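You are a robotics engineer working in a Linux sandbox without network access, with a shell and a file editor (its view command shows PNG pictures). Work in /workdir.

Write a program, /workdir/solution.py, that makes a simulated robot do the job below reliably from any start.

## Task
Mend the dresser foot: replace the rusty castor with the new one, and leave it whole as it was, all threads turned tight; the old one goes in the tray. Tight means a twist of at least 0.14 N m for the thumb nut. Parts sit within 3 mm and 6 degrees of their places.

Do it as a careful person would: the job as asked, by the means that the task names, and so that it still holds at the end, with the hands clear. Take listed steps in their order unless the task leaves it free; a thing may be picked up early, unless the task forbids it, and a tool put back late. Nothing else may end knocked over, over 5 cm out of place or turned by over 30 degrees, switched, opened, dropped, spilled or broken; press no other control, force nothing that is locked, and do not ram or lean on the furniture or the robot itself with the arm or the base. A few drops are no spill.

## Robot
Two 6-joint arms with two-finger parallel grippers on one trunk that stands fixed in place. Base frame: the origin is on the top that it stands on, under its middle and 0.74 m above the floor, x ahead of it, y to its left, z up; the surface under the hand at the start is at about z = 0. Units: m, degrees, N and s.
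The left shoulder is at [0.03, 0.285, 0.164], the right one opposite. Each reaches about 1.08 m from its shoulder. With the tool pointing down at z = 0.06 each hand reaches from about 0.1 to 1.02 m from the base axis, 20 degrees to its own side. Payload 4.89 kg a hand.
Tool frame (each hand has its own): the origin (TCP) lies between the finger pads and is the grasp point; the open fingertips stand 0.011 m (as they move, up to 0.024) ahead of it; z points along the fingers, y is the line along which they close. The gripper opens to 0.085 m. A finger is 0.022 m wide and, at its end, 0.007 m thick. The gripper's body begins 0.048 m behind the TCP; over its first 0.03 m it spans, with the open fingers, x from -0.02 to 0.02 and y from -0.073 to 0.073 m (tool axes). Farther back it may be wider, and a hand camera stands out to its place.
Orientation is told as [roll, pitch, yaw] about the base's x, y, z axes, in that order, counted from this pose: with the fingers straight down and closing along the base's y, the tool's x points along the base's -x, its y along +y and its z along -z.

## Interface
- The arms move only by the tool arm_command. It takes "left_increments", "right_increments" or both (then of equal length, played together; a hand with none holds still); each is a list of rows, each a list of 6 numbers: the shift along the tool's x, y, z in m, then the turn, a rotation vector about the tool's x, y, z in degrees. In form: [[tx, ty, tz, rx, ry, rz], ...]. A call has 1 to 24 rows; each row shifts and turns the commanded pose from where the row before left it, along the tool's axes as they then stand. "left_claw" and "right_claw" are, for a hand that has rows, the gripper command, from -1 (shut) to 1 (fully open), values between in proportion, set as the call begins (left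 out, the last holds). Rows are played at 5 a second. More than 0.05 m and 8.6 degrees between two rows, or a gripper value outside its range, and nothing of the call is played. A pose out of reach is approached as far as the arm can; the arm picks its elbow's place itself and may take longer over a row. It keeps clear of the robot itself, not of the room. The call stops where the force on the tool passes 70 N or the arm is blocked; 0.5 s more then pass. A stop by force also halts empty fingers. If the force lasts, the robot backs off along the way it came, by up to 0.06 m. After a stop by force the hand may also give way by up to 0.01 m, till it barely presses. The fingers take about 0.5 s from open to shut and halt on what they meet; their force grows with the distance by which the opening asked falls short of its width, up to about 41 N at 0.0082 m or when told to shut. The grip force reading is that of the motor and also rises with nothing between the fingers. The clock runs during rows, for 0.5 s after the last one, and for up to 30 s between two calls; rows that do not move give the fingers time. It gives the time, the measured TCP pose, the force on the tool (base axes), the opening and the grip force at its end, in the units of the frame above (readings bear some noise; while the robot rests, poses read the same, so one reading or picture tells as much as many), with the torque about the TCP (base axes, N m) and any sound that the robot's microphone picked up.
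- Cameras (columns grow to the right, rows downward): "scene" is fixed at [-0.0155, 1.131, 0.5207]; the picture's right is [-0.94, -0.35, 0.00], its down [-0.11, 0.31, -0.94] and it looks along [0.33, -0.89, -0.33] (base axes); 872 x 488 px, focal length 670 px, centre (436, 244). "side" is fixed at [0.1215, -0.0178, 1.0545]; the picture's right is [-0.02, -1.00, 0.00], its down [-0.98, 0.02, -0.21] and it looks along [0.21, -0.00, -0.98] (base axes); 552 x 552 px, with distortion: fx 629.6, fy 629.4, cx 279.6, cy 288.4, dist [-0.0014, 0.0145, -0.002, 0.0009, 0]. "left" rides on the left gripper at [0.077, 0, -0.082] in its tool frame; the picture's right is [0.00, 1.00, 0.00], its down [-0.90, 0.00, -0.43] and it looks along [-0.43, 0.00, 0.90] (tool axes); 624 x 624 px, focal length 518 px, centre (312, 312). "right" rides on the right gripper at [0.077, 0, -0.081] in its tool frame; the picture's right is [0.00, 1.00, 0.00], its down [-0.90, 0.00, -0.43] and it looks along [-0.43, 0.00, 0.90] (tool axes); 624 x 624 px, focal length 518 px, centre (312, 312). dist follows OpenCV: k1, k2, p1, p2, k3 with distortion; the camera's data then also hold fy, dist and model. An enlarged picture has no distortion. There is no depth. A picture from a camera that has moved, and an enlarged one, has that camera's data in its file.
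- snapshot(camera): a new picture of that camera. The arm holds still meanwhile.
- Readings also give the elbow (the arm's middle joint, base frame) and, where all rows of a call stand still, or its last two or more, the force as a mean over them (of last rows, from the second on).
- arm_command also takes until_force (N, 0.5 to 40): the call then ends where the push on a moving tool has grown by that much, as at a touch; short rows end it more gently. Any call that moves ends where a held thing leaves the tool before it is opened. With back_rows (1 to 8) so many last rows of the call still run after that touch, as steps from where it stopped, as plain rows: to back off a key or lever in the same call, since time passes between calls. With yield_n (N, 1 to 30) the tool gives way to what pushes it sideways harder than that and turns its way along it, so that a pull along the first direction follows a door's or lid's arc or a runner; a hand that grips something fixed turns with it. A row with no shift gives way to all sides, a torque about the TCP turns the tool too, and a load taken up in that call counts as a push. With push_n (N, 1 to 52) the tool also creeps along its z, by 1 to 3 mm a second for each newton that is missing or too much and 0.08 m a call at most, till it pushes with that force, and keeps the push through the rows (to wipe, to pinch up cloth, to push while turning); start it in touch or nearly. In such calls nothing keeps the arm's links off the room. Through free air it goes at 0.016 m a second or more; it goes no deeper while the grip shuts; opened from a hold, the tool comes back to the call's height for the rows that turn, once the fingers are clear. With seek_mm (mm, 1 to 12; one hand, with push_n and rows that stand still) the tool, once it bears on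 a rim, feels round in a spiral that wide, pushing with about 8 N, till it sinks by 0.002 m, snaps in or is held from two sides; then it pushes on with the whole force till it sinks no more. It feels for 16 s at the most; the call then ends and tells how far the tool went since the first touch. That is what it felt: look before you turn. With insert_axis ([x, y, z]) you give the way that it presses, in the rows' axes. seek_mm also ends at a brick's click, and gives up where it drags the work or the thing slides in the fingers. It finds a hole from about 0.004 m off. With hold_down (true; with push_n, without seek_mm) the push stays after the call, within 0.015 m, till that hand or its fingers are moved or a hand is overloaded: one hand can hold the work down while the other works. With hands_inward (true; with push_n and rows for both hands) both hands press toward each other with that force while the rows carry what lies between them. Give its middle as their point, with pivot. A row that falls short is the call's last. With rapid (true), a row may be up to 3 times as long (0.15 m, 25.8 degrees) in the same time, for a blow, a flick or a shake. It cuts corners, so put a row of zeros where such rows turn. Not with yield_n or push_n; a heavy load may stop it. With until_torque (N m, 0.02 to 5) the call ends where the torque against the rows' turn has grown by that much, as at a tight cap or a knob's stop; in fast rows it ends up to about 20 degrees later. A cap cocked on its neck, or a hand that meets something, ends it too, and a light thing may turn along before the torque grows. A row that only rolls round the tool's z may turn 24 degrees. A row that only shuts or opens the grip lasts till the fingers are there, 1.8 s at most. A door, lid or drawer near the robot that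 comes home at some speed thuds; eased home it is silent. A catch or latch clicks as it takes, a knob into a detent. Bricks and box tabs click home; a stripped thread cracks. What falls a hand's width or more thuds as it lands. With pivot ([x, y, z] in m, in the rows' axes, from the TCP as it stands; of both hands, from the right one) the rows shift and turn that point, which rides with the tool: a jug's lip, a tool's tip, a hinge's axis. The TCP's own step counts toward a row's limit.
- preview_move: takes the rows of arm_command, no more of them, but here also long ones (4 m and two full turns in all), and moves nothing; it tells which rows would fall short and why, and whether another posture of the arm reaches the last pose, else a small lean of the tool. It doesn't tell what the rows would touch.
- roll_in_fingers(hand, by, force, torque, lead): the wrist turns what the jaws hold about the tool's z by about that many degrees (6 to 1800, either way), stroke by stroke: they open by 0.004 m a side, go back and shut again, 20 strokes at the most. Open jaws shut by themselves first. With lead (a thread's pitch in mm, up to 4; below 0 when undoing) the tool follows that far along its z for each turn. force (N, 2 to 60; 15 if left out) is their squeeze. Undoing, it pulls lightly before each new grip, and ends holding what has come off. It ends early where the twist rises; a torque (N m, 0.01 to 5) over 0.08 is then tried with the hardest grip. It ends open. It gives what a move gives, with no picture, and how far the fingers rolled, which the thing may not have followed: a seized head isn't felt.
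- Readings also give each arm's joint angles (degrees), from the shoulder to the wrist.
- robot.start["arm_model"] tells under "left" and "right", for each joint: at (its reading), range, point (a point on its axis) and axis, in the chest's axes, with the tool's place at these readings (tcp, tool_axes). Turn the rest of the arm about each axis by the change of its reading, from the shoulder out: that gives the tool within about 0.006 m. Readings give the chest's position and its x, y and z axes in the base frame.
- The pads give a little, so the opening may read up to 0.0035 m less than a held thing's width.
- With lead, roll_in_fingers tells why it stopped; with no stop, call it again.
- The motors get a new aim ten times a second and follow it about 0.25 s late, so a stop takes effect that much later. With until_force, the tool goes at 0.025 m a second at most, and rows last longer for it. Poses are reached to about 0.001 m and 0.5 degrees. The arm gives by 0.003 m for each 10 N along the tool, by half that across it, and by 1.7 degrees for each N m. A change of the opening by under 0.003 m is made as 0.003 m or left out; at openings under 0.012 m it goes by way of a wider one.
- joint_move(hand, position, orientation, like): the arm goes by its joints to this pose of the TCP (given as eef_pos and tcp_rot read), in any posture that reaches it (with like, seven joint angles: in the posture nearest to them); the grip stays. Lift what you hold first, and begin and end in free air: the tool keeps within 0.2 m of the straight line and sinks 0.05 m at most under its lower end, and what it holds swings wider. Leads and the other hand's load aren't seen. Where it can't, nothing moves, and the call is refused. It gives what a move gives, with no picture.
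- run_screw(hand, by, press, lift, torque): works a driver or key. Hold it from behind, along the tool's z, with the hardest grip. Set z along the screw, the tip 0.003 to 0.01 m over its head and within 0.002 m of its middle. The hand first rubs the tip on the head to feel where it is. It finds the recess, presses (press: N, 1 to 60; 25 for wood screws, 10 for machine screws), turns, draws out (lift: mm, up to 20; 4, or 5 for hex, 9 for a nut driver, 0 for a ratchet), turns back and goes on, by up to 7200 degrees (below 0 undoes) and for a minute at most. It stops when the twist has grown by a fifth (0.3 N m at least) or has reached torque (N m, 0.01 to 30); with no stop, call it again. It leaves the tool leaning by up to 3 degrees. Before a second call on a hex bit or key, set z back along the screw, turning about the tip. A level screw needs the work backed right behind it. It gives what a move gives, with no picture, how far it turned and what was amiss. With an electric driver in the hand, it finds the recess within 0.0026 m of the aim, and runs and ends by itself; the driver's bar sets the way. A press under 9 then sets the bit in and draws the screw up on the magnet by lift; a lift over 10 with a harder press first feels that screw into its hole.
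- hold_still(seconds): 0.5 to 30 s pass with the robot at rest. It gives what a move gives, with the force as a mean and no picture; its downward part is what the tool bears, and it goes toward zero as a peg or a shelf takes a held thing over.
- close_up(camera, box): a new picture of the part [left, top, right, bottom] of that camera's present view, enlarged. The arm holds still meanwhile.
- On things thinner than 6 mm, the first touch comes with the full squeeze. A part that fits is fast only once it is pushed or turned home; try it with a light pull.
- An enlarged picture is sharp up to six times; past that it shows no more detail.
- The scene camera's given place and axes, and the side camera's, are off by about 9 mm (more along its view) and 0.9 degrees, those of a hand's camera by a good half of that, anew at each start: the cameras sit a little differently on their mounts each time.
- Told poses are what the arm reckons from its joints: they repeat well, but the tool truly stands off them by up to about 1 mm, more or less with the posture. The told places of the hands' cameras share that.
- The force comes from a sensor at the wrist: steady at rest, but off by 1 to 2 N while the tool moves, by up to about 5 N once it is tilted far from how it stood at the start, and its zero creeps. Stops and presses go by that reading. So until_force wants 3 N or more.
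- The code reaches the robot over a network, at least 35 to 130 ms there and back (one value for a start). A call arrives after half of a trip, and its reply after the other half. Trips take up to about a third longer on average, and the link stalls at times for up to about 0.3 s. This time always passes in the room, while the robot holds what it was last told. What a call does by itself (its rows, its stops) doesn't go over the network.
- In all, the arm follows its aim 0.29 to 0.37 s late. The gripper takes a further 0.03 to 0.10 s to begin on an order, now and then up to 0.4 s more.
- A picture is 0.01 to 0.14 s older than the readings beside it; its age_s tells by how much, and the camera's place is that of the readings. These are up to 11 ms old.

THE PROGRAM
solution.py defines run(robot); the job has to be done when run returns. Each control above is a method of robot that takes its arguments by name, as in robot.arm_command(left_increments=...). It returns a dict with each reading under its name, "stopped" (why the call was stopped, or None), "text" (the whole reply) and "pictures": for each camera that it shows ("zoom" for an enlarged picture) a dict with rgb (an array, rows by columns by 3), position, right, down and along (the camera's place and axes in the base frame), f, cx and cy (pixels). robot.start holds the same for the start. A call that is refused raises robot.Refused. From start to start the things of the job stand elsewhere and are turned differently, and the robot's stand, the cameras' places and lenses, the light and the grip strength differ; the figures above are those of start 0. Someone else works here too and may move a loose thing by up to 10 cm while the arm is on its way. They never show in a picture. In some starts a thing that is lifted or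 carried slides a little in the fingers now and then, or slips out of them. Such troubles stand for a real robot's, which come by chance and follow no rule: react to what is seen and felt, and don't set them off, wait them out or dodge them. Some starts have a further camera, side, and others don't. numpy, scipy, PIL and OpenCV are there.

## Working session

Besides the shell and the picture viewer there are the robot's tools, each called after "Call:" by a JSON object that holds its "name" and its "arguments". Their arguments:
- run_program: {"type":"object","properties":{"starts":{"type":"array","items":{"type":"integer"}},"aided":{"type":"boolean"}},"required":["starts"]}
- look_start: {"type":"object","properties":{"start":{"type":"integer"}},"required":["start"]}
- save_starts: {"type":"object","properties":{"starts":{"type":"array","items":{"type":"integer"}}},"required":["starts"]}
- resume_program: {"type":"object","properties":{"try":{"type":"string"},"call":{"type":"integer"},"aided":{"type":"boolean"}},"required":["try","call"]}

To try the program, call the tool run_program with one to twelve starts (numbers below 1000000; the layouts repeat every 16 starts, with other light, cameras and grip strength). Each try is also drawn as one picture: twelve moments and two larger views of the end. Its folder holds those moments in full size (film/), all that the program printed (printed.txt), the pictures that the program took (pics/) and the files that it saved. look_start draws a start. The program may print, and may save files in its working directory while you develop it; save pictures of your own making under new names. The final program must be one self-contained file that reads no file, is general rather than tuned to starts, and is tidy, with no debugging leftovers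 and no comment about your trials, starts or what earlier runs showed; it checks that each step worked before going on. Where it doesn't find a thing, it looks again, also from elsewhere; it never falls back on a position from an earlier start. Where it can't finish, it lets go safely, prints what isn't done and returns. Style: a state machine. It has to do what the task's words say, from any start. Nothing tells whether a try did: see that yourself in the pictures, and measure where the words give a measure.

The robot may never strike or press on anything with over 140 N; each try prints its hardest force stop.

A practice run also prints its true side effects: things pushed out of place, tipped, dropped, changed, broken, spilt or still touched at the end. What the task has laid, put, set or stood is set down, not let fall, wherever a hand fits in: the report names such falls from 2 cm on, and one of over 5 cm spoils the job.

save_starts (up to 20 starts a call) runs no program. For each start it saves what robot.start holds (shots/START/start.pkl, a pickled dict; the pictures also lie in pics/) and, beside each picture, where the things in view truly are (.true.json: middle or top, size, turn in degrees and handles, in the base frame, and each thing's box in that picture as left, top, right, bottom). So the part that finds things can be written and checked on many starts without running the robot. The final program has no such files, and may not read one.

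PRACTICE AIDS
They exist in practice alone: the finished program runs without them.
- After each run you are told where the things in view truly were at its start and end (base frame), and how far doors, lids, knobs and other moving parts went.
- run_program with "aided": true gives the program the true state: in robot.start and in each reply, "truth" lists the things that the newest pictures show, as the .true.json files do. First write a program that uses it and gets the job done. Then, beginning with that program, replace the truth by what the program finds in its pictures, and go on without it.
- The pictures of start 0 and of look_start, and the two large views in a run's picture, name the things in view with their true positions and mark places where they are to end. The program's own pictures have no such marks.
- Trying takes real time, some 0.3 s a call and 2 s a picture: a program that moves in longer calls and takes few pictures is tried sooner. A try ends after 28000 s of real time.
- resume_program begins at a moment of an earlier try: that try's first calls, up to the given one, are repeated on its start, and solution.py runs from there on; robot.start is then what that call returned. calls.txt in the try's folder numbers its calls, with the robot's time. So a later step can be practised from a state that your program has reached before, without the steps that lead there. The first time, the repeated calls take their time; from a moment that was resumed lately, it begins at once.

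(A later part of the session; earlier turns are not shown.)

Call:
{"name": "run_program", "arguments": {"starts": [0,3,4,9], "aided": true}}

```text
start 0: the program ran to its end; ended at 490 s after 292 calls; force stops 0; side effects: castor new fork is still touched; picture: runs/006_start0/film.png
truly, at the start (base frame, m): dresser foot middle [0.359, 0.004, 0.04], turned -68.0 degrees; new castor middle [0.213, -0.276, 0.014], turned -32.0 degrees; thumb nut middle [0.392, 0.008, 0.06], turned -68.0 degrees; thumb nut middle [0.296, 0.022, 0.06], turned -68.0 degrees; thumb nut middle [0.332, -0.068, 0.06], turned -68.0 degrees; rusty castor middle [0.353, -0.008, 0.054], turned -68.0 degrees; scrap tray top [0.274, 0.241, 0.013], turned -88.0 degrees; dresser foot leaflet middle [0.652, -0.135, 0.133], turned -87.0 degrees; rusty castor wheel middle [0.331, -0.017, 0.09], turned to -0.0 degrees (shut 0.0, open 360.0); rusty castor fork middle [0.339, -0.013, 0.067], turned to 0.0 degrees (shut 0.0, open 360.0); new castor wheel middle [0.2, -0.296, 0.05], turned to 0.0 degrees (shut 0.0, open 360.0); new castor fork middle [0.205, -0.288, 0.027], turned to -0.0 degrees (shut 0.0, open 360.0); castor work board middle [0.337, -0.002, 0.005], turned -88.0 degrees; tray middle [0.274, 0.241, 0.023], turned -88.0 degrees
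truly, at the end (base frame, m): dresser foot middle [0.36, 0.005, 0.04], turned -68.0 degrees; new castor middle [0.357, -0.023, 0.075], turned -122.0 degrees; thumb nut middle [0.421, -0.182, 0.017], turned 53.0 degrees; thumb nut middle [0.421, -0.242, 0.017], turned 51.0 degrees; thumb nut middle [0.42, -0.303, 0.017], turned 67.0 degrees; rusty castor middle [0.291, 0.251, 0.018], turned -68.0 degrees; scrap tray top [0.275, 0.241, 0.013], turned -88.0 degrees; new castor wheel middle [0.337, -0.011, 0.111], turned to 0.1 degrees (shut 0.0, open 360.0); new castor fork middle [0.345, -0.016, 0.088], turned to 1.8 degrees (shut 0.0, open 360.0); castor work board middle [0.337, -0.002, 0.005], turned -88.0 degrees; rusty castor wheel middle [0.27, 0.239, 0.054], turned to -15.7 degrees (shut 0.0, open 360.0); rusty castor fork middle [0.277, 0.245, 0.031], turned to 19.7 degrees (shut 0.0, open 360.0); tray middle [0.275, 0.241, 0.023], turned -88.0 degrees; dresser foot leaflet middle [0.652, -0.135, 0.133], turned -87.0 degrees
truly, parts that move: rusty castor wheel turns from 0 (shut) to 360 (open) degrees: -0 at the start, -37.8 to 2.3 on the way, -15.7 at the end; rusty castor fork turns from 0 (shut) to 360 (open) degrees: 0 at the start, -33.4 to 27.6 on the way, 19.7 at the end; new castor wheel turns from 0 (shut) to 360 (open) degrees: 0 at the start, 0 to 0.1 on the way, 0.1 at the end; new castor fork turns from 0 (shut) to 360 (open) degrees: -0 at the start, -0 to 2.5 on the way, 1.8 at the end

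start 3: the program ran to its end; ended at 489 s after 294 calls; force stops 0; side effects: castor new fork is still touched; picture: runs/006_start3/film.png
truly, at the start (base frame, m): dresser foot middle [0.375, -0.1, 0.04], turned -81.0 degrees; new castor middle [0.179, -0.302, 0.014], turned 105.0 degrees; thumb nut middle [0.408, -0.105, 0.06], turned -81.0 degrees; thumb nut middle [0.317, -0.069, 0.06], turned -81.0 degrees; thumb nut middle [0.332, -0.165, 0.06], turned -81.0 degrees; rusty castor middle [0.366, -0.111, 0.054], turned -81.0 degrees; scrap tray top [0.267, 0.15, 0.013], turned -88.0 degrees; dresser foot leaflet middle [0.651, -0.081, 0.133], turned -87.0 degrees; rusty castor wheel middle [0.343, -0.114, 0.09], turned to -0.0 degrees (shut 0.0, open 360.0); rusty castor fork middle [0.352, -0.113, 0.067], turned to 0.0 degrees (shut 0.0, open 360.0); castor work board middle [0.332, -0.093, 0.005], turned -88.0 degrees; tray middle [0.267, 0.15, 0.023], turned -88.0 degrees
truly, at the end (base frame, m): dresser foot middle [0.425, -0.102, 0.04], turned -73.0 degrees; new castor middle [0.358, -0.095, 0.076], turned -29.0 degrees; thumb nut middle [0.42, -0.282, 0.017], turned 22.0 degrees; thumb nut middle [0.42, -0.343, 0.017], turned 38.0 degrees; thumb nut middle [0.392, -0.172, 0.065], turned 141.0 degrees; rusty castor middle [0.418, -0.113, 0.054], turned -73.0 degrees; scrap tray top [0.268, 0.15, 0.013], turned -88.0 degrees; new castor wheel middle [0.354, -0.116, 0.113], turned to 0.6 degrees (shut 0.0, open 360.0); new castor fork middle [0.352, -0.108, 0.09], turned to 44.7 degrees (shut 0.0, open 360.0); rusty castor wheel middle [0.405, -0.127, 0.09], turned to -79.9 degrees (shut 0.0, open 360.0); rusty castor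 fork middle [0.405, -0.118, 0.067], turned to 73.6 degrees (shut 0.0, open 360.0); castor work board middle [0.332, -0.093, 0.005], turned -88.0 degrees; dresser foot leaflet middle [0.651, -0.081, 0.133], turned -87.0 degrees; tray middle [0.268, 0.15, 0.023], turned -88.0 degrees
truly, parts that move: rusty castor wheel turns from 0 (shut) to 360 (open) degrees: -0 at the start, -83.2 to 9.2 on the way, -79.9 at the end; rusty castor fork turns from 0 (shut) to 360 (open) degrees: 0 at the start, 0 to 93 on the way, 73.6 at the end; new castor wheel turns from 0 (shut) to 360 (open) degrees: -0 at the start, -0.1 to 0.6 on the way, 0.6 at the end; new castor fork turns from 0 (shut) to 360 (open) degrees: -0 at the start, -0 to 44.7 on the way, 44.7 at the end

start 4: the program ran to its end; ended at 492 s after 297 calls; force stops 0; side effects: none; picture: runs/006_start4/film.png
truly, at the start (base frame, m): dresser foot middle [0.405, 0.126, 0.04], turned -80.0 degrees; new castor middle [0.231, -0.137, 0.014], turned -82.0 degrees; thumb nut middle [0.438, 0.122, 0.06], turned -80.0 degrees; thumb nut middle [0.347, 0.155, 0.06], turned -80.0 degrees; thumb nut middle [0.364, 0.06, 0.06], turned -80.0 degrees; rusty castor middle [0.396, 0.115, 0.054], turned -80.0 degrees; scrap tray top [0.269, 0.361, 0.013], turned -85.0 degrees; dresser foot leaflet middle [0.67, 0.083, 0.133], turned -90.0 degrees; rusty castor wheel middle [0.373, 0.111, 0.09], turned to -0.0 degrees (shut 0.0, open 360.0); rusty castor fork middle [0.382, 0.112, 0.067], turned to 0.0 degrees (shut 0.0, open 360.0); castor work board middle [0.345, 0.122, 0.005], turned -85.0 degrees; tray middle [0.269, 0.361, 0.023], turned -85.0 degrees; new castor wheel middle [0.207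, -0.141, 0.05], turned to 0.0 degrees (shut 0.0, open 360.0)
truly, at the end (base frame, m): dresser foot middle [0.405, 0.127, 0.04], turned -80.0 degrees; new castor middle [0.231, -0.137, 0.014], turned -82.0 degrees; thumb nut middle [0.42, -0.057, 0.017], turned 53.0 degrees; thumb nut middle [0.421, -0.117, 0.017], turned 53.0 degrees; thumb nut middle [0.42, -0.177, 0.017], turned 54.0 degrees; rusty castor middle [0.315, 0.307, 0.039], turned -81.0 degrees; scrap tray top [0.269, 0.361, 0.013], turned -85.0 degrees; castor work board middle [0.345, 0.122, 0.005], turned -85.0 degrees; rusty castor fork middle [0.298, 0.308, 0.051], turned to -13.5 degrees (shut 0.0, open 360.0); rusty castor wheel middle [0.285, 0.314, 0.071], turned to 10.7 degrees (shut 0.0, open 360.0); dresser foot leaflet middle [0.67, 0.083, 0.133], turned -90.0 degrees; tray middle [0.269, 0.361, 0.023], turned -85.0 degrees; new castor fork middle [0.216, -0.139, 0.027], turned to -0.0 degrees (shut 0.0, open 360.0); new castor wheel middle [0.207, -0.141, 0.05], turned to -0.0 degrees (shut 0.0, open 360.0)
truly, parts that move: rusty castor wheel turns from 0 (shut) to 360 (open) degrees: -0 at the start, -37.1 to 11.7 on the way, 10.7 at the end; rusty castor fork turns from 0 (shut) to 360 (open) degrees: 0 at the start, -30.3 to 37.8 on the way, -13.5 at the end; new castor wheel turns from 0 (shut) to 360 (open) degrees: 0 at the start, 0 to 0 on the way, -0 at the end; new castor fork turns from 0 (shut) to 360 (open) degrees: -0 at the start, -0 to -0 on the way, -0 at the end

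start 9: the program ran to its end; ended at 463 s after 276 calls; force stops 0; side effects: castor new fork is still touched; picture: runs/006_start9/film.png
truly, at the start (base frame, m): dresser foot middle [0.31, 0.047, 0.04], turned -100.0 degrees; new castor middle [0.208, -0.206, 0.014], turned 139.0 degrees; thumb nut middle [0.34, 0.032, 0.06], turned -100.0 degrees; thumb nut middle [0.265, 0.095, 0.06], turned -100.0 degrees; thumb nut middle [0.249, -0.001, 0.06], turned -100.0 degrees; rusty castor middle [0.298, 0.04, 0.054], turned -100.0 degrees; scrap tray top [0.313, 0.303, 0.013], turned -92.0 degrees; dresser foot leaflet middle [0.659, 0.031, 0.133], turned -90.0 degrees; tray middle [0.313, 0.303, 0.023], turned -92.0 degrees; rusty castor wheel middle [0.275, 0.044, 0.09], turned to -0.0 degrees (shut 0.0, open 360.0); rusty castor fork middle [0.284, 0.042, 0.067], turned to 0.0 degrees (shut 0.0, open 360.0); new castor wheel middle [0.223, -0.188, 0.05], turned to 0.0 degrees (shut 0.0, open 360.0); castor work board middle [0.359, 0.057, 0.005], turned -92.0 degrees
truly, at the end (base frame, m): dresser foot middle [0.309, 0.046, 0.04], turned -100.0 degrees; new castor middle [0.269, 0.054, 0.075], turned 51.0 degrees; thumb nut middle [0.421, -0.128, 0.017], turned 36.0 degrees; thumb nut middle [0.42, -0.188, 0.017], turned 7.0 degrees; thumb nut middle [0.42, -0.248, 0.017], turned 37.0 degrees; rusty castor middle [0.331, 0.301, 0.018], turned -100.0 degrees; scrap tray top [0.313, 0.303, 0.013], turned -92.0 degrees; new castor wheel middle [0.288, 0.038, 0.111], turned to 0.0 degrees (shut 0.0, open 360.0); new castor fork middle [0.281, 0.045, 0.088], turned to -3.5 degrees (shut 0.0, open 360.0); castor work board middle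 [0.36, 0.057, 0.005], turned -92.0 degrees; rusty castor wheel middle [0.307, 0.304, 0.054], turned to 14.3 degrees (shut 0.0, open 360.0); rusty castor fork middle [0.316, 0.304, 0.031], turned to 7.0 degrees (shut 0.0, open 360.0); tray middle [0.313, 0.303, 0.023], turned -92.0 degrees; dresser foot leaflet middle [0.659, 0.031, 0.133], turned -90.0 degrees
truly, parts that move: rusty castor wheel turns from 0 (shut) to 360 (open) degrees: -0 at the start, -0 to 15.5 on the way, 14.3 at the end; rusty castor fork turns from 0 (shut) to 360 (open) degrees: 0 at the start, 0 to 8.8 on the way, 7 at the end; new castor wheel turns from 0 (shut) to 360 (open) degrees: 0 at the start, 0 to 0 on the way, 0 at the end; new castor fork turns from 0 (shut) to 360 (open) degrees: 0 at the start, -3.5 to 0 on the way, -3.5 at the end
```

```bash
cd /workdir && ls && cat dev/vis.py
```

```text
dev
pics
runs
shots
solution.py
start0
import itertools
import cv2
import numpy as np
from scipy.optimize import least_squares
from scipy.spatial.transform import Rotation

MM=1e-3
BOARD_Z=0.009; FOOT_Z=0.049; PLATE_T=0.003; NUT_H=0.015; NUT_R=0.012; BORE_R=0.0041; BOLT_R=0.056; HOLE_R=0.0042; CORNER_R=0.014
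SEATED_Z=FOOT_Z+PLATE_T+NUT_H
UP=np.array([0.,0.,1.])
def heading(deg):
    a=np.radians(deg); return np.stack([np.cos(a),np.sin(a),0*a],-1)
def bearing(v): return np.degrees(np.arctan2(v[1],v[0]))
def wrap(a,period=360.): return (a+period/2)%period-period/2
def turn(deg): return Rotation.from_rotvec(deg,degrees=True).as_matrix()
def corners(centre,angle): return centre+BOLT_R*heading(angle+np.array([0.,120.,240.]))

class View:
    def __init__(self,picture,mount=np.zeros(6)):
        self.picture=picture
        told=np.column_stack([picture[k] for k in('right','down','along')])
        self.axes=told@turn(mount[3:])
        self.position=picture['position']+told@mount[:3]
        self.f,self.centre=picture['f'],np.array([picture['cx'],picture['cy']])-0.5
    def pixels(self,points):
        local=(points-self.position)@self.axes
        return self.f*local[...,:2]/np.maximum(local[...,2:],1e-6)+self.centre
    def on_level(self,pixel,z):
        ray=self.axes@np.append((pixel-self.centre)/self.f,1.)
        return self.position+ray*(z-self.position[2])/ray[2]
    def colours(self,points,blur=0.7):
        rgb=cv2.GaussianBlur(self.picture['rgb'].astype(np.float32),(0,0),blur)
        px=self.pixels(points).astype(np.float32)
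        return cv2.remap(rgb,px,None,cv2.INTER_LINEAR,borderMode=cv2.BORDER_REPLICATE)
    def sees(self,points,margin=2):
        px=self.pixels(points); h,w=self.picture['rgb'].shape[:2]
        return ((px>margin)&(px<np.array([w,h])-1-margin)).all(-1)

class Plan:
    def __init__(self,view,centre,half,step):
        ticks=np.arange(-half,half+step/2,step)
        x,y=np.meshgrid(ticks,ticks,indexing='ij')
        self.points=centre+np.stack([x,y,0*x],-1); self.step=step
        scale=step*view.f/np.linalg.norm(centre-view.position)
        self.rgb=view.colours(self.points,max(0.7,0.6*scale))
        self.seen=view.sees(self.points)
        self.log=np.log(self.rgb+8)
        gx,gy=np.gradient(self.log,axis=(0,1))
        xx,yy,xy=(gx*gx).sum(-1),(gy*gy).sum(-1),(gx*gy).sum(-1)
        weight=self.seen/(xx+yy+0.06**2)
        self.edges=[((xx-yy)*weight).astype(np.float32),(2*xy*weight).astype(np.float32)]
    def match(self,points,normals):
        cells=np.round(points[:,:2]/self.step).astype(int); n=np.abs(cells).max()
        double=2*np.arctan2(normals[:,1],normals[:,0]); score=0
        for edges,part in zip(self.edges,(np.cos(double),np.sin(double))):
            kernel=np.zeros((2*n+1,2*n+1),np.float32)
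            np.add.at(kernel,(cells[:,0]+n,cells[:,1]+n),part/len(cells))
            score=score+cv2.filter2D(edges,-1,kernel,borderType=cv2.BORDER_CONSTANT)
        return score
    def circle(self,radius):
        rays=heading(np.arange(0,360,5.)); return self.match(radius*rays,rays)
    def mean(self,image,inner,outer):
        n=int(outer/self.step); r=np.hypot(*np.mgrid[-n:n+1,-n:n+1])*self.step
        kernel=((r>=inner)&(r<=outer)).astype(np.float32)
        return cv2.filter2D(image.astype(np.float32),-1,kernel/kernel.sum())
    def peaks(self,score,least,apart,most=12):
        n=2*int(apart/self.step)+1
        tops=np.argwhere((score>=cv2.dilate(score,np.ones((n,n))))&(score>least))
        tops=sorted(map(tuple,tops),key=lambda c:-score[c])[:most]
        return [(self.points[c],float(score[c])) for c in tops]

def fit_ring(view,centre,band,radii,axes=np.eye(3),reach=1.5*MM):
    angles=np.arange(0,360,5.); flat=heading(angles); rays=flat@axes.T
    r=np.arange(0,max(*radii,band[1])+reach+MM,0.1*MM)
    for span in (reach,reach,1.0*MM):
        points=centre+r[None,:,None]*rays[:,None]
        log=np.log(view.colours(points)+8)
        slope=np.linalg.norm(np.gradient(log,axis=1),axis=-1)
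        slope=cv2.GaussianBlur(slope,(7,1),1.2)
        noise=np.median(slope[:,(r>band[0])&(r<band[1])])
        rows,found=[],[]
        for k,radius in enumerate(radii):
            order=np.flatnonzero(abs(r-radius)<span)[::1 if radius>band[1] else -1]
            s=slope[:,order]
            top=(s[:,1:-1]>=s[:,:-2])&(s[:,1:-1]>s[:,2:])&(s[:,1:-1]>np.maximum(0.35*s.max(1,keepdims=True),3*noise+1e-3))
            good=top.any(1)&view.sees(points[:,order[-1]])
            rows.append(np.column_stack([flat[good,:2],np.eye(len(radii))[np.full(good.sum(),k)]]))
            found.append(r[order[top.argmax(1)+1]][good]-radius)
        rows,found=np.vstack(rows),np.concatenate(found)
        if len(found)<20: return centre,0.,None
        weights=np.ones(len(found))
        for scale in (1,.6,.4,.3,.3,.3):
            sol=np.linalg.lstsq(rows*weights[:,None],found*weights,rcond=None)[0]
            miss=found-rows@sol
            weights=1/(1+(miss/(scale*MM))**2)
        centre=centre+axes[:,:2]@sol[:2]
    return centre,float((abs(miss)<0.45*MM).sum()/(len(angles)*len(radii))),sol[2:]

def nut_score(plan):
    rim,bore=plan.circle(NUT_R),plan.circle(BORE_R)
    r,g,b=np.moveaxis(plan.log,-1,0)
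    brass=(g-b)-1.5*(r-g)
    lift=plan.mean(brass,6*MM,10*MM)-plan.mean(brass,15*MM,20*MM)
    return (0.5*rim+0.3*bore+np.clip(lift,-0.1,0.3)).astype(np.float32)

def fit_nut(view,top): return fit_ring(view,top,(6*MM,10*MM),(BORE_R,NUT_R))

def triangle(points):
    centre=points.mean(0); a=np.radians([bearing(p-centre) for p in points])
    return centre,np.degrees(np.angle(np.exp(3j*a).sum()))/3

def best_triangle(peaks,slack):
    best,pick=0,None
    for trio in itertools.combinations(peaks,3):
        pts=np.array([p for p,_ in trio])
        sides=np.linalg.norm(pts-np.roll(pts,1,0),axis=1)
        score=sum(s for _,s in trio)
        if abs(sides-BOLT_R*3**.5).max()<slack and score>best: best,pick=score,pts
    return None if pick is None else (*triangle(pick),best)

def calibrate(sights,centre,angle):
    def miss(x):
        pts=corners(np.append(x[6:8],centre[2]),x[8])
        out=[(View(pic,x[:6]).on_level(px,centre[2])-pts[k])[:2]/(0.2*MM) for pic,k,px in sights]
        return np.concatenate(out+[x[:3]/(5*MM),x[3:6]/0.6])
    fit=least_squares(miss,np.r_[np.zeros(6),centre[:2],angle],x_scale=[MM]*3+[.1]*3+[MM,MM,.1],loss='soft_l1')
    return fit.x[:6],np.append(fit.x[6:8],centre[2]),fit.x[8],fit.fun[:-6].reshape(-1,2)*0.2

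WHEEL_R=0.022; WHEEL_W=0.0175; TRAIL=0.010; AXLE_H=0.041
def rounded(vertices,radius,spacing=2*MM):
    pts,nrm=[],[]
    for a,b,c in zip(vertices,np.roll(vertices,-1,0),np.roll(vertices,-2,0)):
        out,nxt=bearing(b-a)-90,bearing(c-b)-90
        for t in np.arange(0,1,spacing/np.linalg.norm(b-a)):
            pts.append(a+t*(b-a)); nrm.append(out)
        for t in np.arange(0,(nxt-out)%360,np.degrees(spacing/radius)):
            pts.append(b); nrm.append(out+t)
    nrm=heading(np.array(nrm))
    return np.array(pts)+radius*nrm,nrm

def plate_outline(angle):
    holes=corners(np.zeros(3),angle); pts,nrm=rounded(holes,CORNER_R)
    rays=heading(np.arange(0,360,15.))
    return np.vstack([pts]+[h+HOLE_R*rays for h in holes]),np.vstack([nrm]+[rays]*3)

def find_shape(plan,outline,angles,allowed=True):
    best=(-1,None,None)
    for angle in angles:
        score=plan.match(*outline(angle))*allowed
        cell=np.unravel_index(score.argmax(),score.shape)
        if score[cell]>best[0]: best=(float(score[cell]),plan.points[cell],float(angle))
    return best

def fit_hole(view,c,axes=np.eye(3)): return fit_ring(view,c,(6*MM,9*MM),(HOLE_R,),axes)

def wheel_score(view,base,angle,R=WHEEL_R,W=WHEEL_W,smooth=None):
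    along,across=heading(angle),heading(angle+90); t=np.radians(np.arange(0,360,10.))[:,None]
    hub=base+TRAIL*along+AXLE_H*UP; rim=np.cos(t)*along+np.sin(t)*UP
    body=np.vstack([hub+(R-cut)*rim+side*(W/2-1.5*MM+cut)*across for side in(-1,1) for cut in(0,1.5*MM)])
    hull=cv2.convexHull(view.pixels(body).astype(np.float32))[:,0]
    hull=np.vstack([hull,hull[:1]]); run=np.r_[0,np.cumsum(np.linalg.norm(np.diff(hull,axis=0),axis=1))]
    at=np.linspace(0,run[-1],120,endpoint=False)
    pts=np.column_stack([np.interp(at,run,hull[:,k]) for k in(0,1)])
    tang=np.roll(pts,-1,0)-np.roll(pts,1,0); double=2*np.arctan2(tang[:,1],tang[:,0])+np.pi
    e=cv2.remap(smooth,pts[None].astype(np.float32),None,cv2.INTER_LINEAR)[0]
    return float((e[:,0]*np.cos(double)+e[:,1]*np.sin(double)).mean())

def edge_field(view,size):
    log=np.log(cv2.GaussianBlur(view.picture['rgb'].astype(np.float32),(0,0),max(0.7,size))+8)
    gy,gx=np.gradient(log,axis=(0,1))
    xx,yy,xy=(gx*gx).sum(-1),(gy*gy).sum(-1),(gx*gy).sum(-1)
    return (np.dstack([xx-yy,2*xy])/(xx+yy+(0.08/max(size,1))**2)[...,None]).astype(np.float32)

def find_wheel(view,base):
    field=edge_field(view,0.5*MM*view.f/np.linalg.norm(base+AXLE_H*UP-view.position))
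    angles=np.arange(-180,180,1.5); s=[wheel_score(view,base,a,smooth=field) for a in angles]
    return angles[np.argmax(s)],max(s),np.array(s)

TRAY=(0.19,0.18); TRAY_TOP=0.037
def find_tray(view,centre):
    plan=Plan(view,np.append(centre[:2],0.03),0.26,2*MM)
    r,g,b=np.moveaxis(plan.log,-1,0)
    red=((r-g)-1.5*np.abs(g-b)>0.25)&plan.seen
    red=cv2.morphologyEx(red.astype(np.uint8),cv2.MORPH_OPEN,np.ones((3,3)))
    for c in sorted(cv2.findContours(red,cv2.RETR_EXTERNAL,cv2.CHAIN_APPROX_SIMPLE)[0],key=cv2.contourArea)[::-1][:1]:
        (col,row),size,ang=cv2.minAreaRect(c)
        return plan.points[round(row),round(col)],np.array(size)*plan.step,-ang
```

```bash
cd /workdir && cat dev/hand.py dev/e1.py dev/logger.py dev/io_.py dev/mm.py dev/tr.py
```

```text
DOWN=np.diag([-1.,1.,-1.]); OPEN=0.085; PITCH=0.00125; REACH=0.024
LOOK_LEAN=25.6
def attitude(yaw,lean=0.): return Rotation.from_euler('yz',[lean,yaw],degrees=True).as_matrix()@DOWN
STILL=[0.]*6
class Hand:
    def __init__(self,robot,side):
        self.robot,self.side,self.reading=robot,side,robot.start
        self.aim,self.aim_axes=self.position,self.axes
        j=self.read('joint angles'); rot=self.read('tcp_rot'); self.lean=rot[1]; self.yaw=rot[2]
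        if side=='right': self.yaw=j[0]-j[-1]+wrap(rot[2]-j[0]+j[-1])
        self.mount=np.zeros(6)
        self.camera_at=np.array([0.077,0,-0.0815]); self.camera_along=np.array([-0.432,0,0.902])
    def read(self,name): return self.reading[f'{self.side}_{name}']
    @property
    def position(self): return np.array(self.read('eef_pos'))
    @property
    def axes(self): return Rotation.from_euler('xyz',self.read('tcp_rot'),degrees=True).as_matrix()@DOWN
    @property
    def force(self): return np.array(self.reading.get(f'{self.side}_mean force',self.read('ft_force')))
    @property
    def gap(self): return self.read('finger_gap')
    def play(self,rows,gap=None,trust=0.,**options):
        if gap is not None: options[f'{self.side}_claw']=float(np.clip(2*gap/OPEN-1,-1,1))
        rows=[[float(v) for v in row] for row in rows]
        self.reading=self.robot.arm_command(**{f'{self.side}_increments':rows},**options)
        for row in rows:
            self.aim=self.aim+self.aim_axes@row[:3]; self.aim_axes=self.aim_axes@turn(row[3:])
        stopped=self.reading['stopped']
        if stopped or 'push_n' in options or np.linalg.norm(self.position-self.aim)>0.006: trust=1.
        self.aim=self.aim+trust*(self.position-self.aim)
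        self.aim_axes=self.aim_axes@turn(trust*Rotation.from_matrix(self.aim_axes.T@self.axes).as_rotvec(degrees=True))
        self.yaw+=wrap(bearing(self.aim_axes[:,1])-90-self.yaw-sum(-r[5] for r in rows))+sum(-r[5] for r in rows)
        return stopped
    def rows_to(self,stops,step=0.045,angle=8.):
        p,axes,yaw,lean=self.aim,self.aim_axes,self.yaw,self.lean; rows=[]
        for q,yaw2,lean2 in stops:
            n=int(max(1,np.ceil(np.linalg.norm(q-p)/step),np.ceil(np.hypot(yaw2-yaw,lean2-lean)/angle)))
            for t in np.arange(1,n+1)/n:
                nxt=attitude(yaw+t*(yaw2-yaw),lean+t*(lean2-lean))
                rows.append([*(axes.T@(q-p)/n),*Rotation.from_matrix(axes.T@nxt).as_rotvec(degrees=True)]); axes=nxt
            p,yaw,lean=q,yaw2,lean2
        return rows
    def move(self,p,yaw=None,lean=None,gap=None,step=0.045,trust=0.4,**options):
        yaw=self.yaw if yaw is None else yaw; lean=self.lean if lean is None else lean
        rows=self.rows_to([(np.asarray(p,float),yaw,lean)],step); stopped=None
        for i in range(0,len(rows),24):
            stopped=self.play(rows[i:i+24],gap,trust if i+24>=len(rows) else 0,**options)
            if stopped: break
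        self.lean=lean
        return stopped
    def can(self,stops):
        rows=self.rows_to(stops,0.1,40)
        return 'fall short' not in self.robot.preview_move(**{f'{self.side}_increments':[[float(v) for v in r] for r in rows]})['text']
    def grip(self,gap): self.play([STILL],gap)
    def weigh(self): self.play([STILL]*2); return self.force
    def roll_rows(self,deg,pitch=0.,most=23.):
        n=int(np.ceil(abs(deg)/most)); return [[0,0,-pitch*deg/360/n,0,0,-deg/n]]*n
    def see(self): return View(self.robot.snapshot(camera=self.side)['pictures'][self.side],self.mount)
    def look(self,target,distance,yaw=0.,lean=LOOK_LEAN,gap=None):
        self.move(target-attitude(yaw,lean)@(self.camera_at+distance*self.camera_along),yaw,lean,gap)
        return self.see()

def survey(h,l):
    l.move([*l.aim[:2],0.42]); l.move([0.45,0.50,0.45])
    h.move([*h.aim[:2],0.36])
    v=h.look(np.array([0.35,0,0.01]),0.42)
    pl=Plan(v,np.array([.35,0,SEATED_Z]),.22,1*MM); c,a,sc=best_triangle(pl.peaks(nut_score(pl),0.5,8*MM),5*MM)
    sights=[]
    for yaw,d,lean in ((0,.28,25.6),(100,0.21,0),(10,0.19,0),(-50,0.21,0),(-110,0.19,0)):
        v=h.look(c,d,yaw,lean); pl=Plan(v,c,.085,.8*MM); k2=pl.peaks(nut_score(pl),0.3,8*MM)
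        if lean: top=v.picture
        for k,g in enumerate(corners(c,a)):
            near=[q for q in k2 if np.linalg.norm(q[0]-g)<0.022]
            if near:
                x,q,rr=fit_nut(v,near[0][0])
                if q>0.5: sights.append((v.picture,k,v.pixels(x)))
    h.mount,c,a,res=calibrate(sights,c,a)
    wa,ws,_=find_wheel(View(top,h.mount),c-0.018*UP)
    log('SURVEY',h.mount,c,a,res.std(),wa,ws)
    return c,a,wa

def sector(nut,c,wa):
    hub=c+TRAIL*heading(wa); b=bearing(hub-nut)
    side=wrap(bearing(c-nut)-wa)
    mid=b if abs(side)<20 else b-8*np.sign(side)
    return wrap(mid-10,180)+10

def undo(h,top,mid):
    h.move([*h.aim[:2],0.15],gap=0.036); h.move([*top[:2],0.15],mid-45,0)
    h.move(top+0.04*UP)
    x,q,rr=fit_nut(h.see(),top); log('NUT',x,q,rr); top=x if q>.5 else top
    h.move(top+0.017*UP,until_force=5)
    base=h.weigh(); h.see(); turned=0
    for i in range(45):
        sweep=90 if turned<4.5*360 else 240
        if sweep==240 and h.yaw>mid-60: h.play(h.roll_rows(-100-h.yaw))
        rows=[STILL]+h.roll_rows(sweep,PITCH)+[[0,0,-1.2*MM,0,0,0],STILL,STILL]
        h.play(rows,gap=0.012); turned+=sweep
        log('STROKE',turned,h.force-base)
        if h.force[2]-base[2]>-1.5:
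            s=h.move(h.aim+0.004*UP,until_force=4); log('OFF?',s); h.see()
            if not s: return True
            h.move(h.aim-0.001*UP)
        h.play([STILL]+h.roll_rows(-sweep)+[[0,0,1.2*MM,0,0,0],STILL,STILL],gap=0.032,trust=0.2); base=h.force
        if i%5==0: h.see()

def run(robot):
    h,l=Hand(robot,'right'),Hand(robot,'left')
    c,a,wa=survey(h,l)
    h.move([*h.aim[:2],0.25],0,0)
    v=h.look(np.array([0.33,0.22,0.01]),0.42); tray=find_tray(v,np.array([.33,.22]))[0]
    for k,top in enumerate(corners(c,a)):
        undo(h,top,sector(top,c,wa))
        h.move([*h.aim[:2],0.15]); spot=np.array([0.42,c[1]-0.17-0.06*k,0.15])
        h.move(spot,90); h.move([*spot[:2],0.052]); h.see()
        h.move([*spot[:2],0.028],until_force=4); h.grip(0.04); h.see(); h.move([*spot[:2],0.07]); h.see()
    h.move([*h.aim[:2],0.16],gap=0.05)
    v=h.look(c,0.26); wa,ws,_=find_wheel(v,c-0.018*UP); log('OLD',wa,ws)
    g=c+0.006*heading(wa); yaw=wrap(wa-10,180)+10
    h.move([*g[:2],0.15],yaw,0); h.move([*g[:2],0.115]); h.move([*g[:2],0.097],until_force=5); h.see(); h.weigh()
    h.grip(0); h.weigh(); h.see()
    h.move([*g[:2],0.117],until_force=12); h.weigh(); h.see(); h.move([*g[:2],0.13])
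    for dy in (0,60,-60,120):
        log('TRAY',dy,h.can([(np.array([*tray[:2],0.13]),yaw+dy,0),(np.array([*tray[:2],0.058]),yaw+dy,0)]))
    h.move([*tray[:2],0.13]); h.see(); h.move([*tray[:2],0.072]); h.move([*tray[:2],0.05],until_force=4); h.grip(0.05); h.see()
    h.move([*tray[:2],0.16]); h.see()
    h.look(c,0.26); robot.close_up(camera='right',box=[156,156,468,468])
    for yaw in (60,-60): h.look(c,0.2,yaw,0)
    h.move([*h.aim[:2],0.25],0,0)
    v=h.look(np.array([0.28,-0.24,0.01]),0.42)
    sc,pc,pa=find_shape(Plan(v,np.array([.28,-.24,.012]),.24,1.25*MM),plate_outline,np.arange(0,120,2.5))
    v=h.look(pc,0.28); sc2,pc,pa=find_shape(Plan(v,pc,.09,1*MM),plate_outline,pa+np.arange(-6,7,1.5))
    pc,pa=triangle(np.array([fit_hole(v,x)[0] for x in corners(pc,pa)])); wa,ws,_=find_wheel(v,pc-PLATE_T*UP); log('NEW',pc,pa,wa,ws)
    g=pc+0.006*heading(wa); g[2]=0.057
    for lean,yaw in [(le*s,wrap(wa+f)) for le in (0,15,25,35,45) for s in (1,-1) for f in (0,180)]:
        if -130<yaw<150 and h.can([(g+0.13*UP,yaw,lean),(g+0.05*UP,yaw,lean),(g,yaw,lean)]): break
    log('GRASP',yaw,lean)
    h.move(g+0.13*UP,yaw,lean); h.move(g+0.02*UP); h.see(); h.move(g,until_force=5); h.weigh(); h.grip(0); h.weigh(); h.see()
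    h.move(g+0.012*UP); h.weigh(); h.see()
    h.move(g+0.075*UP); h.move([c[0]-0.0,c[1]-0.17,0.132]); h.see()
    h.move(h.aim,yaw-np.sign(yaw)*90); h.see(); h.move([c[0],c[1],0.132]); h.see(); h.move([c[0],c[1],0.117]); h.see()

# ---- dev logger ----
_LOG=open('log.txt','w',buffering=1)
def log(*a):
    with np.printoptions(precision=4,suppress=True,linewidth=250): print(*a,file=_LOG)
class _Proxy:
    def __init__(s,r): s._r=r; s.start=r.start; s.Refused=r.Refused; s.n=0
    def __getattr__(s,name):
        def f(**k):
            s.n+=1
            d=getattr(s._r,name)(**k)
            txt=' | '.join(l for l in d['text'].split('\n') if not l.startswith(('left','right_','chest','time','right joints')))[:170]
            if 'right_eef_pos' in d:
                rows=k.get('right_increments'); a={x:(round(y,3) if isinstance(y,float) else y) for x,y in k.items() if 'increments' not in x}
                log(f"#{s.n} t{d['time']}",'L' if rows is None else f'{len(rows)}r',a or '',d['right_eef_pos'],d['right_tcp_rot'],'F',d.get('right_mean force',d['right_ft_force']),'T',d['right_torque'],'g',d['right_finger_gap'],d['right_gripper_force'],txt)
            else:
                log(f'#{s.n}',name,txt if name=='preview_move' else '')
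                if d.get('truth') and name!='preview_move':
                    log('   TRUTH',[(t['name'].replace('castor ','').replace('thumb ',''),t['centre'],t.get('yaw',t.get('now')),t.get('tilt','')) for t in d['truth'] if 'centre' in t and t['name'] in ('thumb nut','new castor','rusty castor','dresser foot','new castor fork','rusty castor fork')])
            return d
        return f
_run=run
def run(robot): _run(_Proxy(robot))
import json,glob,cv2,numpy as np
def load(f):
    d=json.load(open(f[:-4]+'.json')); d={k:(np.array(v) if isinstance(v,list) else v) for k,v in d.items()}
    d['rgb']=cv2.imread(f)[...,::-1].copy(); d['file']=f; return d
def pics(run): return [load(f) for f in sorted(glob.glob(run+'/pics/*.png'),key=lambda f:int(f.split('/')[-1].split('_')[0])) if '/000_' not in f]
def tile(ims,cols,sz,out,labels=None):
    T=[]
    for i,im in enumerate(ims):
        im=np.asarray(im,np.float32)
        if im.ndim==2: im=np.dstack([im]*3)
        im=cv2.resize(im,(sz,sz),interpolation=cv2.INTER_AREA if im.shape[0]>sz else cv2.INTER_CUBIC)
        im=np.ascontiguousarray(np.clip(im*min(3,235/max(1,np.percentile(im,99))),0,255).astype(np.uint8)[...,::-1])
        if labels: cv2.putText(im,str(labels[i]),(3,13),0,0.42,(0,255,255),1)
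        T.append(im)
    while len(T)%cols: T.append(T[0]*0)
    cv2.imwrite(out,np.vstack([np.hstack(T[i:i+cols]) for i in range(0,len(T),cols)]))
import sys,cv2,numpy as np
out=sys.argv[1]; cols=int(sys.argv[2]); sz=int(sys.argv[3]); fs=sys.argv[4:]
ims=[]
for f in fs:
    im=cv2.imread(f); h,w=im.shape[:2]; k=sz/max(h,w)
    im=cv2.resize(im,None,fx=k,fy=k,interpolation=cv2.INTER_AREA if k<1 else cv2.INTER_CUBIC)
    g=min(3,225/np.percentile(im,99.5)); im=np.clip(im*g,0,255).astype(np.uint8)
    c=np.zeros((sz,sz,3),np.uint8); c[:im.shape[0],:im.shape[1]]=im[:sz,:sz]
    cv2.putText(c,f.split('/')[-1][:-4],(4,16),0,0.5,(0,255,255),1); ims.append(c)
while len(ims)%cols: ims.append(ims[0]*0)
cv2.imwrite(out,np.vstack([np.hstack(ims[i:i+cols]) for i in range(0,len(ims),cols)]))
import json,pickle,glob,numpy as np,sys
def things(s):
    out={}
    for f in glob.glob(f'shots/{s}/pics/*.true.json'):
        for t in json.load(open(f))['things']:
            key=(t['name'],tuple(t.get('centre',t.get('top'))))
            out[key]=t
    return list(out.values())
if __name__=='__main__':
  for s in range(16):
    T=things(s)
    d=pickle.load(open(f'shots/{s}/start.pkl','rb'))
    print('==',s,d['left_eef_pos'],d['right_eef_pos'],d['left_tcp_rot'],d['chest position'],d['arm_model']['left']['point'][0])
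    for t in sorted(T,key=lambda t:t['name']):
        if t['name'] in('scrap tray',):continue
        print('  ',t['name'],t.get('centre'),t.get('size',''),t.get('yaw',''),t.get('foot_top_z',''),t.get('pivot',''),t.get('axis',''),t.get('now',''))
```

```bash
cd /workdir; grep -v '^#' runs/006_start3/log.txt | grep -v TRUTH | cut -c1-200 | head -120
```

```text
SURVEY [ 0.0015  0.0003 -0.0026  0.1076  0.0719 -0.0795] [ 0.3531 -0.1132  0.067 ] 9.016781786307156 0.08774296405684058 -171.0 0.725386334402806
NUT [ 0.4089 -0.105   0.067 ] 0.7569444444444444 [ 0.0001 -0.0001]
STROKE 90 [ 0.15  3.35 -1.5 ]
STROKE 180 [-0.61  3.57 -1.9 ]
STROKE 270 [-0.37  3.29 -2.06]
STROKE 360 [-2.68 -1.76 -1.48]
OFF? stopped in row 1 (right hand): the force on the tool changed by as much as was asked; the commanded pose now lies on the row's line, as far along as the tool got
STROKE 450 [ 0.55 -0.05 -2.19]
STROKE 540 [ 0.99  0.15 -2.36]
STROKE 630 [ 0.44  0.03 -2.04]
STROKE 720 [ 0.61  0.57 -2.71]
STROKE 810 [-3.32 -0.79 -2.11]
STROKE 900 [ 1.02  0.52 -2.78]
STROKE 990 [ 0.07  0.29 -2.45]
STROKE 1080 [-3.1  -0.68 -1.82]
STROKE 1170 [ 0.53  0.31 -2.89]
STROKE 1260 [-3.48 -1.33 -1.08]
OFF? stopped in row 1 (right hand): the force on the tool changed by as much as was asked; the commanded pose now lies on the row's line, as far along as the tool got
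STROKE 1350 [ 0.67 -2.37 -2.37]
STROKE 1440 [ 0.42  0.23 -2.34]
STROKE 1530 [ 0.9   0.54 -2.67]
STROKE 1620 [ 0.04 -0.2  -2.71]
STROKE 1860 [ 1.68 -3.02 -2.13]
STROKE 2100 [ 1.98 -2.57 -2.62]
STROKE 2340 [ 1.41 -2.77 -0.34]
OFF? None
NUT [ 0.3188 -0.0698  0.067 ] 0.7847222222222222 [ 0.0001 -0.0001]
STROKE 90 [-2.79 -0.91 -1.95]
STROKE 180 [-2.3   1.16 -1.53]
STROKE 270 [-3.31 -0.93 -2.13]
STROKE 360 [-2.77 -0.46 -1.97]
STROKE 450 [-0.11  0.89 -2.49]
STROKE 540 [ 0.08  0.11 -3.57]
STROKE 630 [-0.15 -0.19 -2.31]
STROKE 720 [-2.9  -0.58 -1.63]
STROKE 810 [-2.4   1.09 -3.57]
STROKE 900 [ 0.44  0.22 -2.02]
STROKE 990 [ 0.43  0.05 -2.83]
STROKE 1080 [-0.19 -0.23 -2.72]
STROKE 1170 [-0.03 -0.02 -2.93]
STROKE 1260 [ 0.1  -0.1  -2.94]
STROKE 1350 [-2.96 -1.31 -1.7 ]
STROKE 1440 [-3.22 -1.14 -1.71]
STROKE 1530 [-2.95 -1.1  -1.42]
OFF? stopped in row 1 (right hand): the force on the tool changed by as much as was asked; the commanded pose now lies on the row's line, as far along as the tool got
STROKE 1620 [ 0.29 -0.35 -2.89]
STROKE 1860 [ 1.62 -2.85 -2.45]
STROKE 2100 [ 1.86 -2.27 -2.35]
STROKE 2340 [ 1.16 -3.02  0.79]
OFF? None
NUT [ 0.3347 -0.166   0.067 ] 0.9305555555555556 [0. 0.]
STROKE 90 [-2.88 -2.1  -1.93]
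STROKE 180 [-3.35 -2.24 -1.17]
OFF? stopped in row 1 (right hand): the force on the tool changed by as much as was asked; the commanded pose now lies on the row's line, as far along as the tool got
STROKE 270 [-2.5  -1.38 -1.34]
OFF? stopped in row 1 (right hand): the force on the tool changed by as much as was asked; the commanded pose now lies on the row's line, as far along as the tool got
STROKE 360 [-2.94 -1.28 -1.51]
STROKE 450 [-2.8  -1.35 -1.96]
STROKE 540 [ 0.19  0.26 -2.72]
STROKE 630 [-2.55 -1.91 -1.43]
OFF? stopped in row 1 (right hand): the force on the tool changed by as much as was asked; the commanded pose now lies on the row's line, as far along as the tool got
STROKE 720 [-2.75 -0.6  -2.15]
STROKE 810 [ 0.34  0.25 -2.87]
STROKE 900 [ 0.58 -0.05 -2.49]
STROKE 990 [-2.65 -0.99 -1.94]
STROKE 1080 [-2.64 -0.4  -1.65]
STROKE 1170 [-2.5  -0.84 -1.39]
OFF? stopped in row 1 (right hand): the force on the tool changed by as much as was asked; the commanded pose now lies on the row's line, as far along as the tool got
STROKE 1260 [-2.53 -1.59 -1.55]
STROKE 1350 [-1.77  1.27 -1.72]
STROKE 1440 [ 0.48 -0.22 -2.7 ]
STROKE 1530 [-2.9  -0.26 -2.55]
STROKE 1620 [-1.66 -1.41 -2.38]
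STROKE 1860 [ 0.17  0.37 -0.11]
OFF? None
OLD -78.0 0.1985737410886465
TRAY 0 True
TRAY 60 True
TRAY -60 False
TRAY 120 True
NEW [ 0.1933 -0.2987  0.012 ] -44.88919250351422 15.0 0.7736947715942855
GRASP 15.0 25
```

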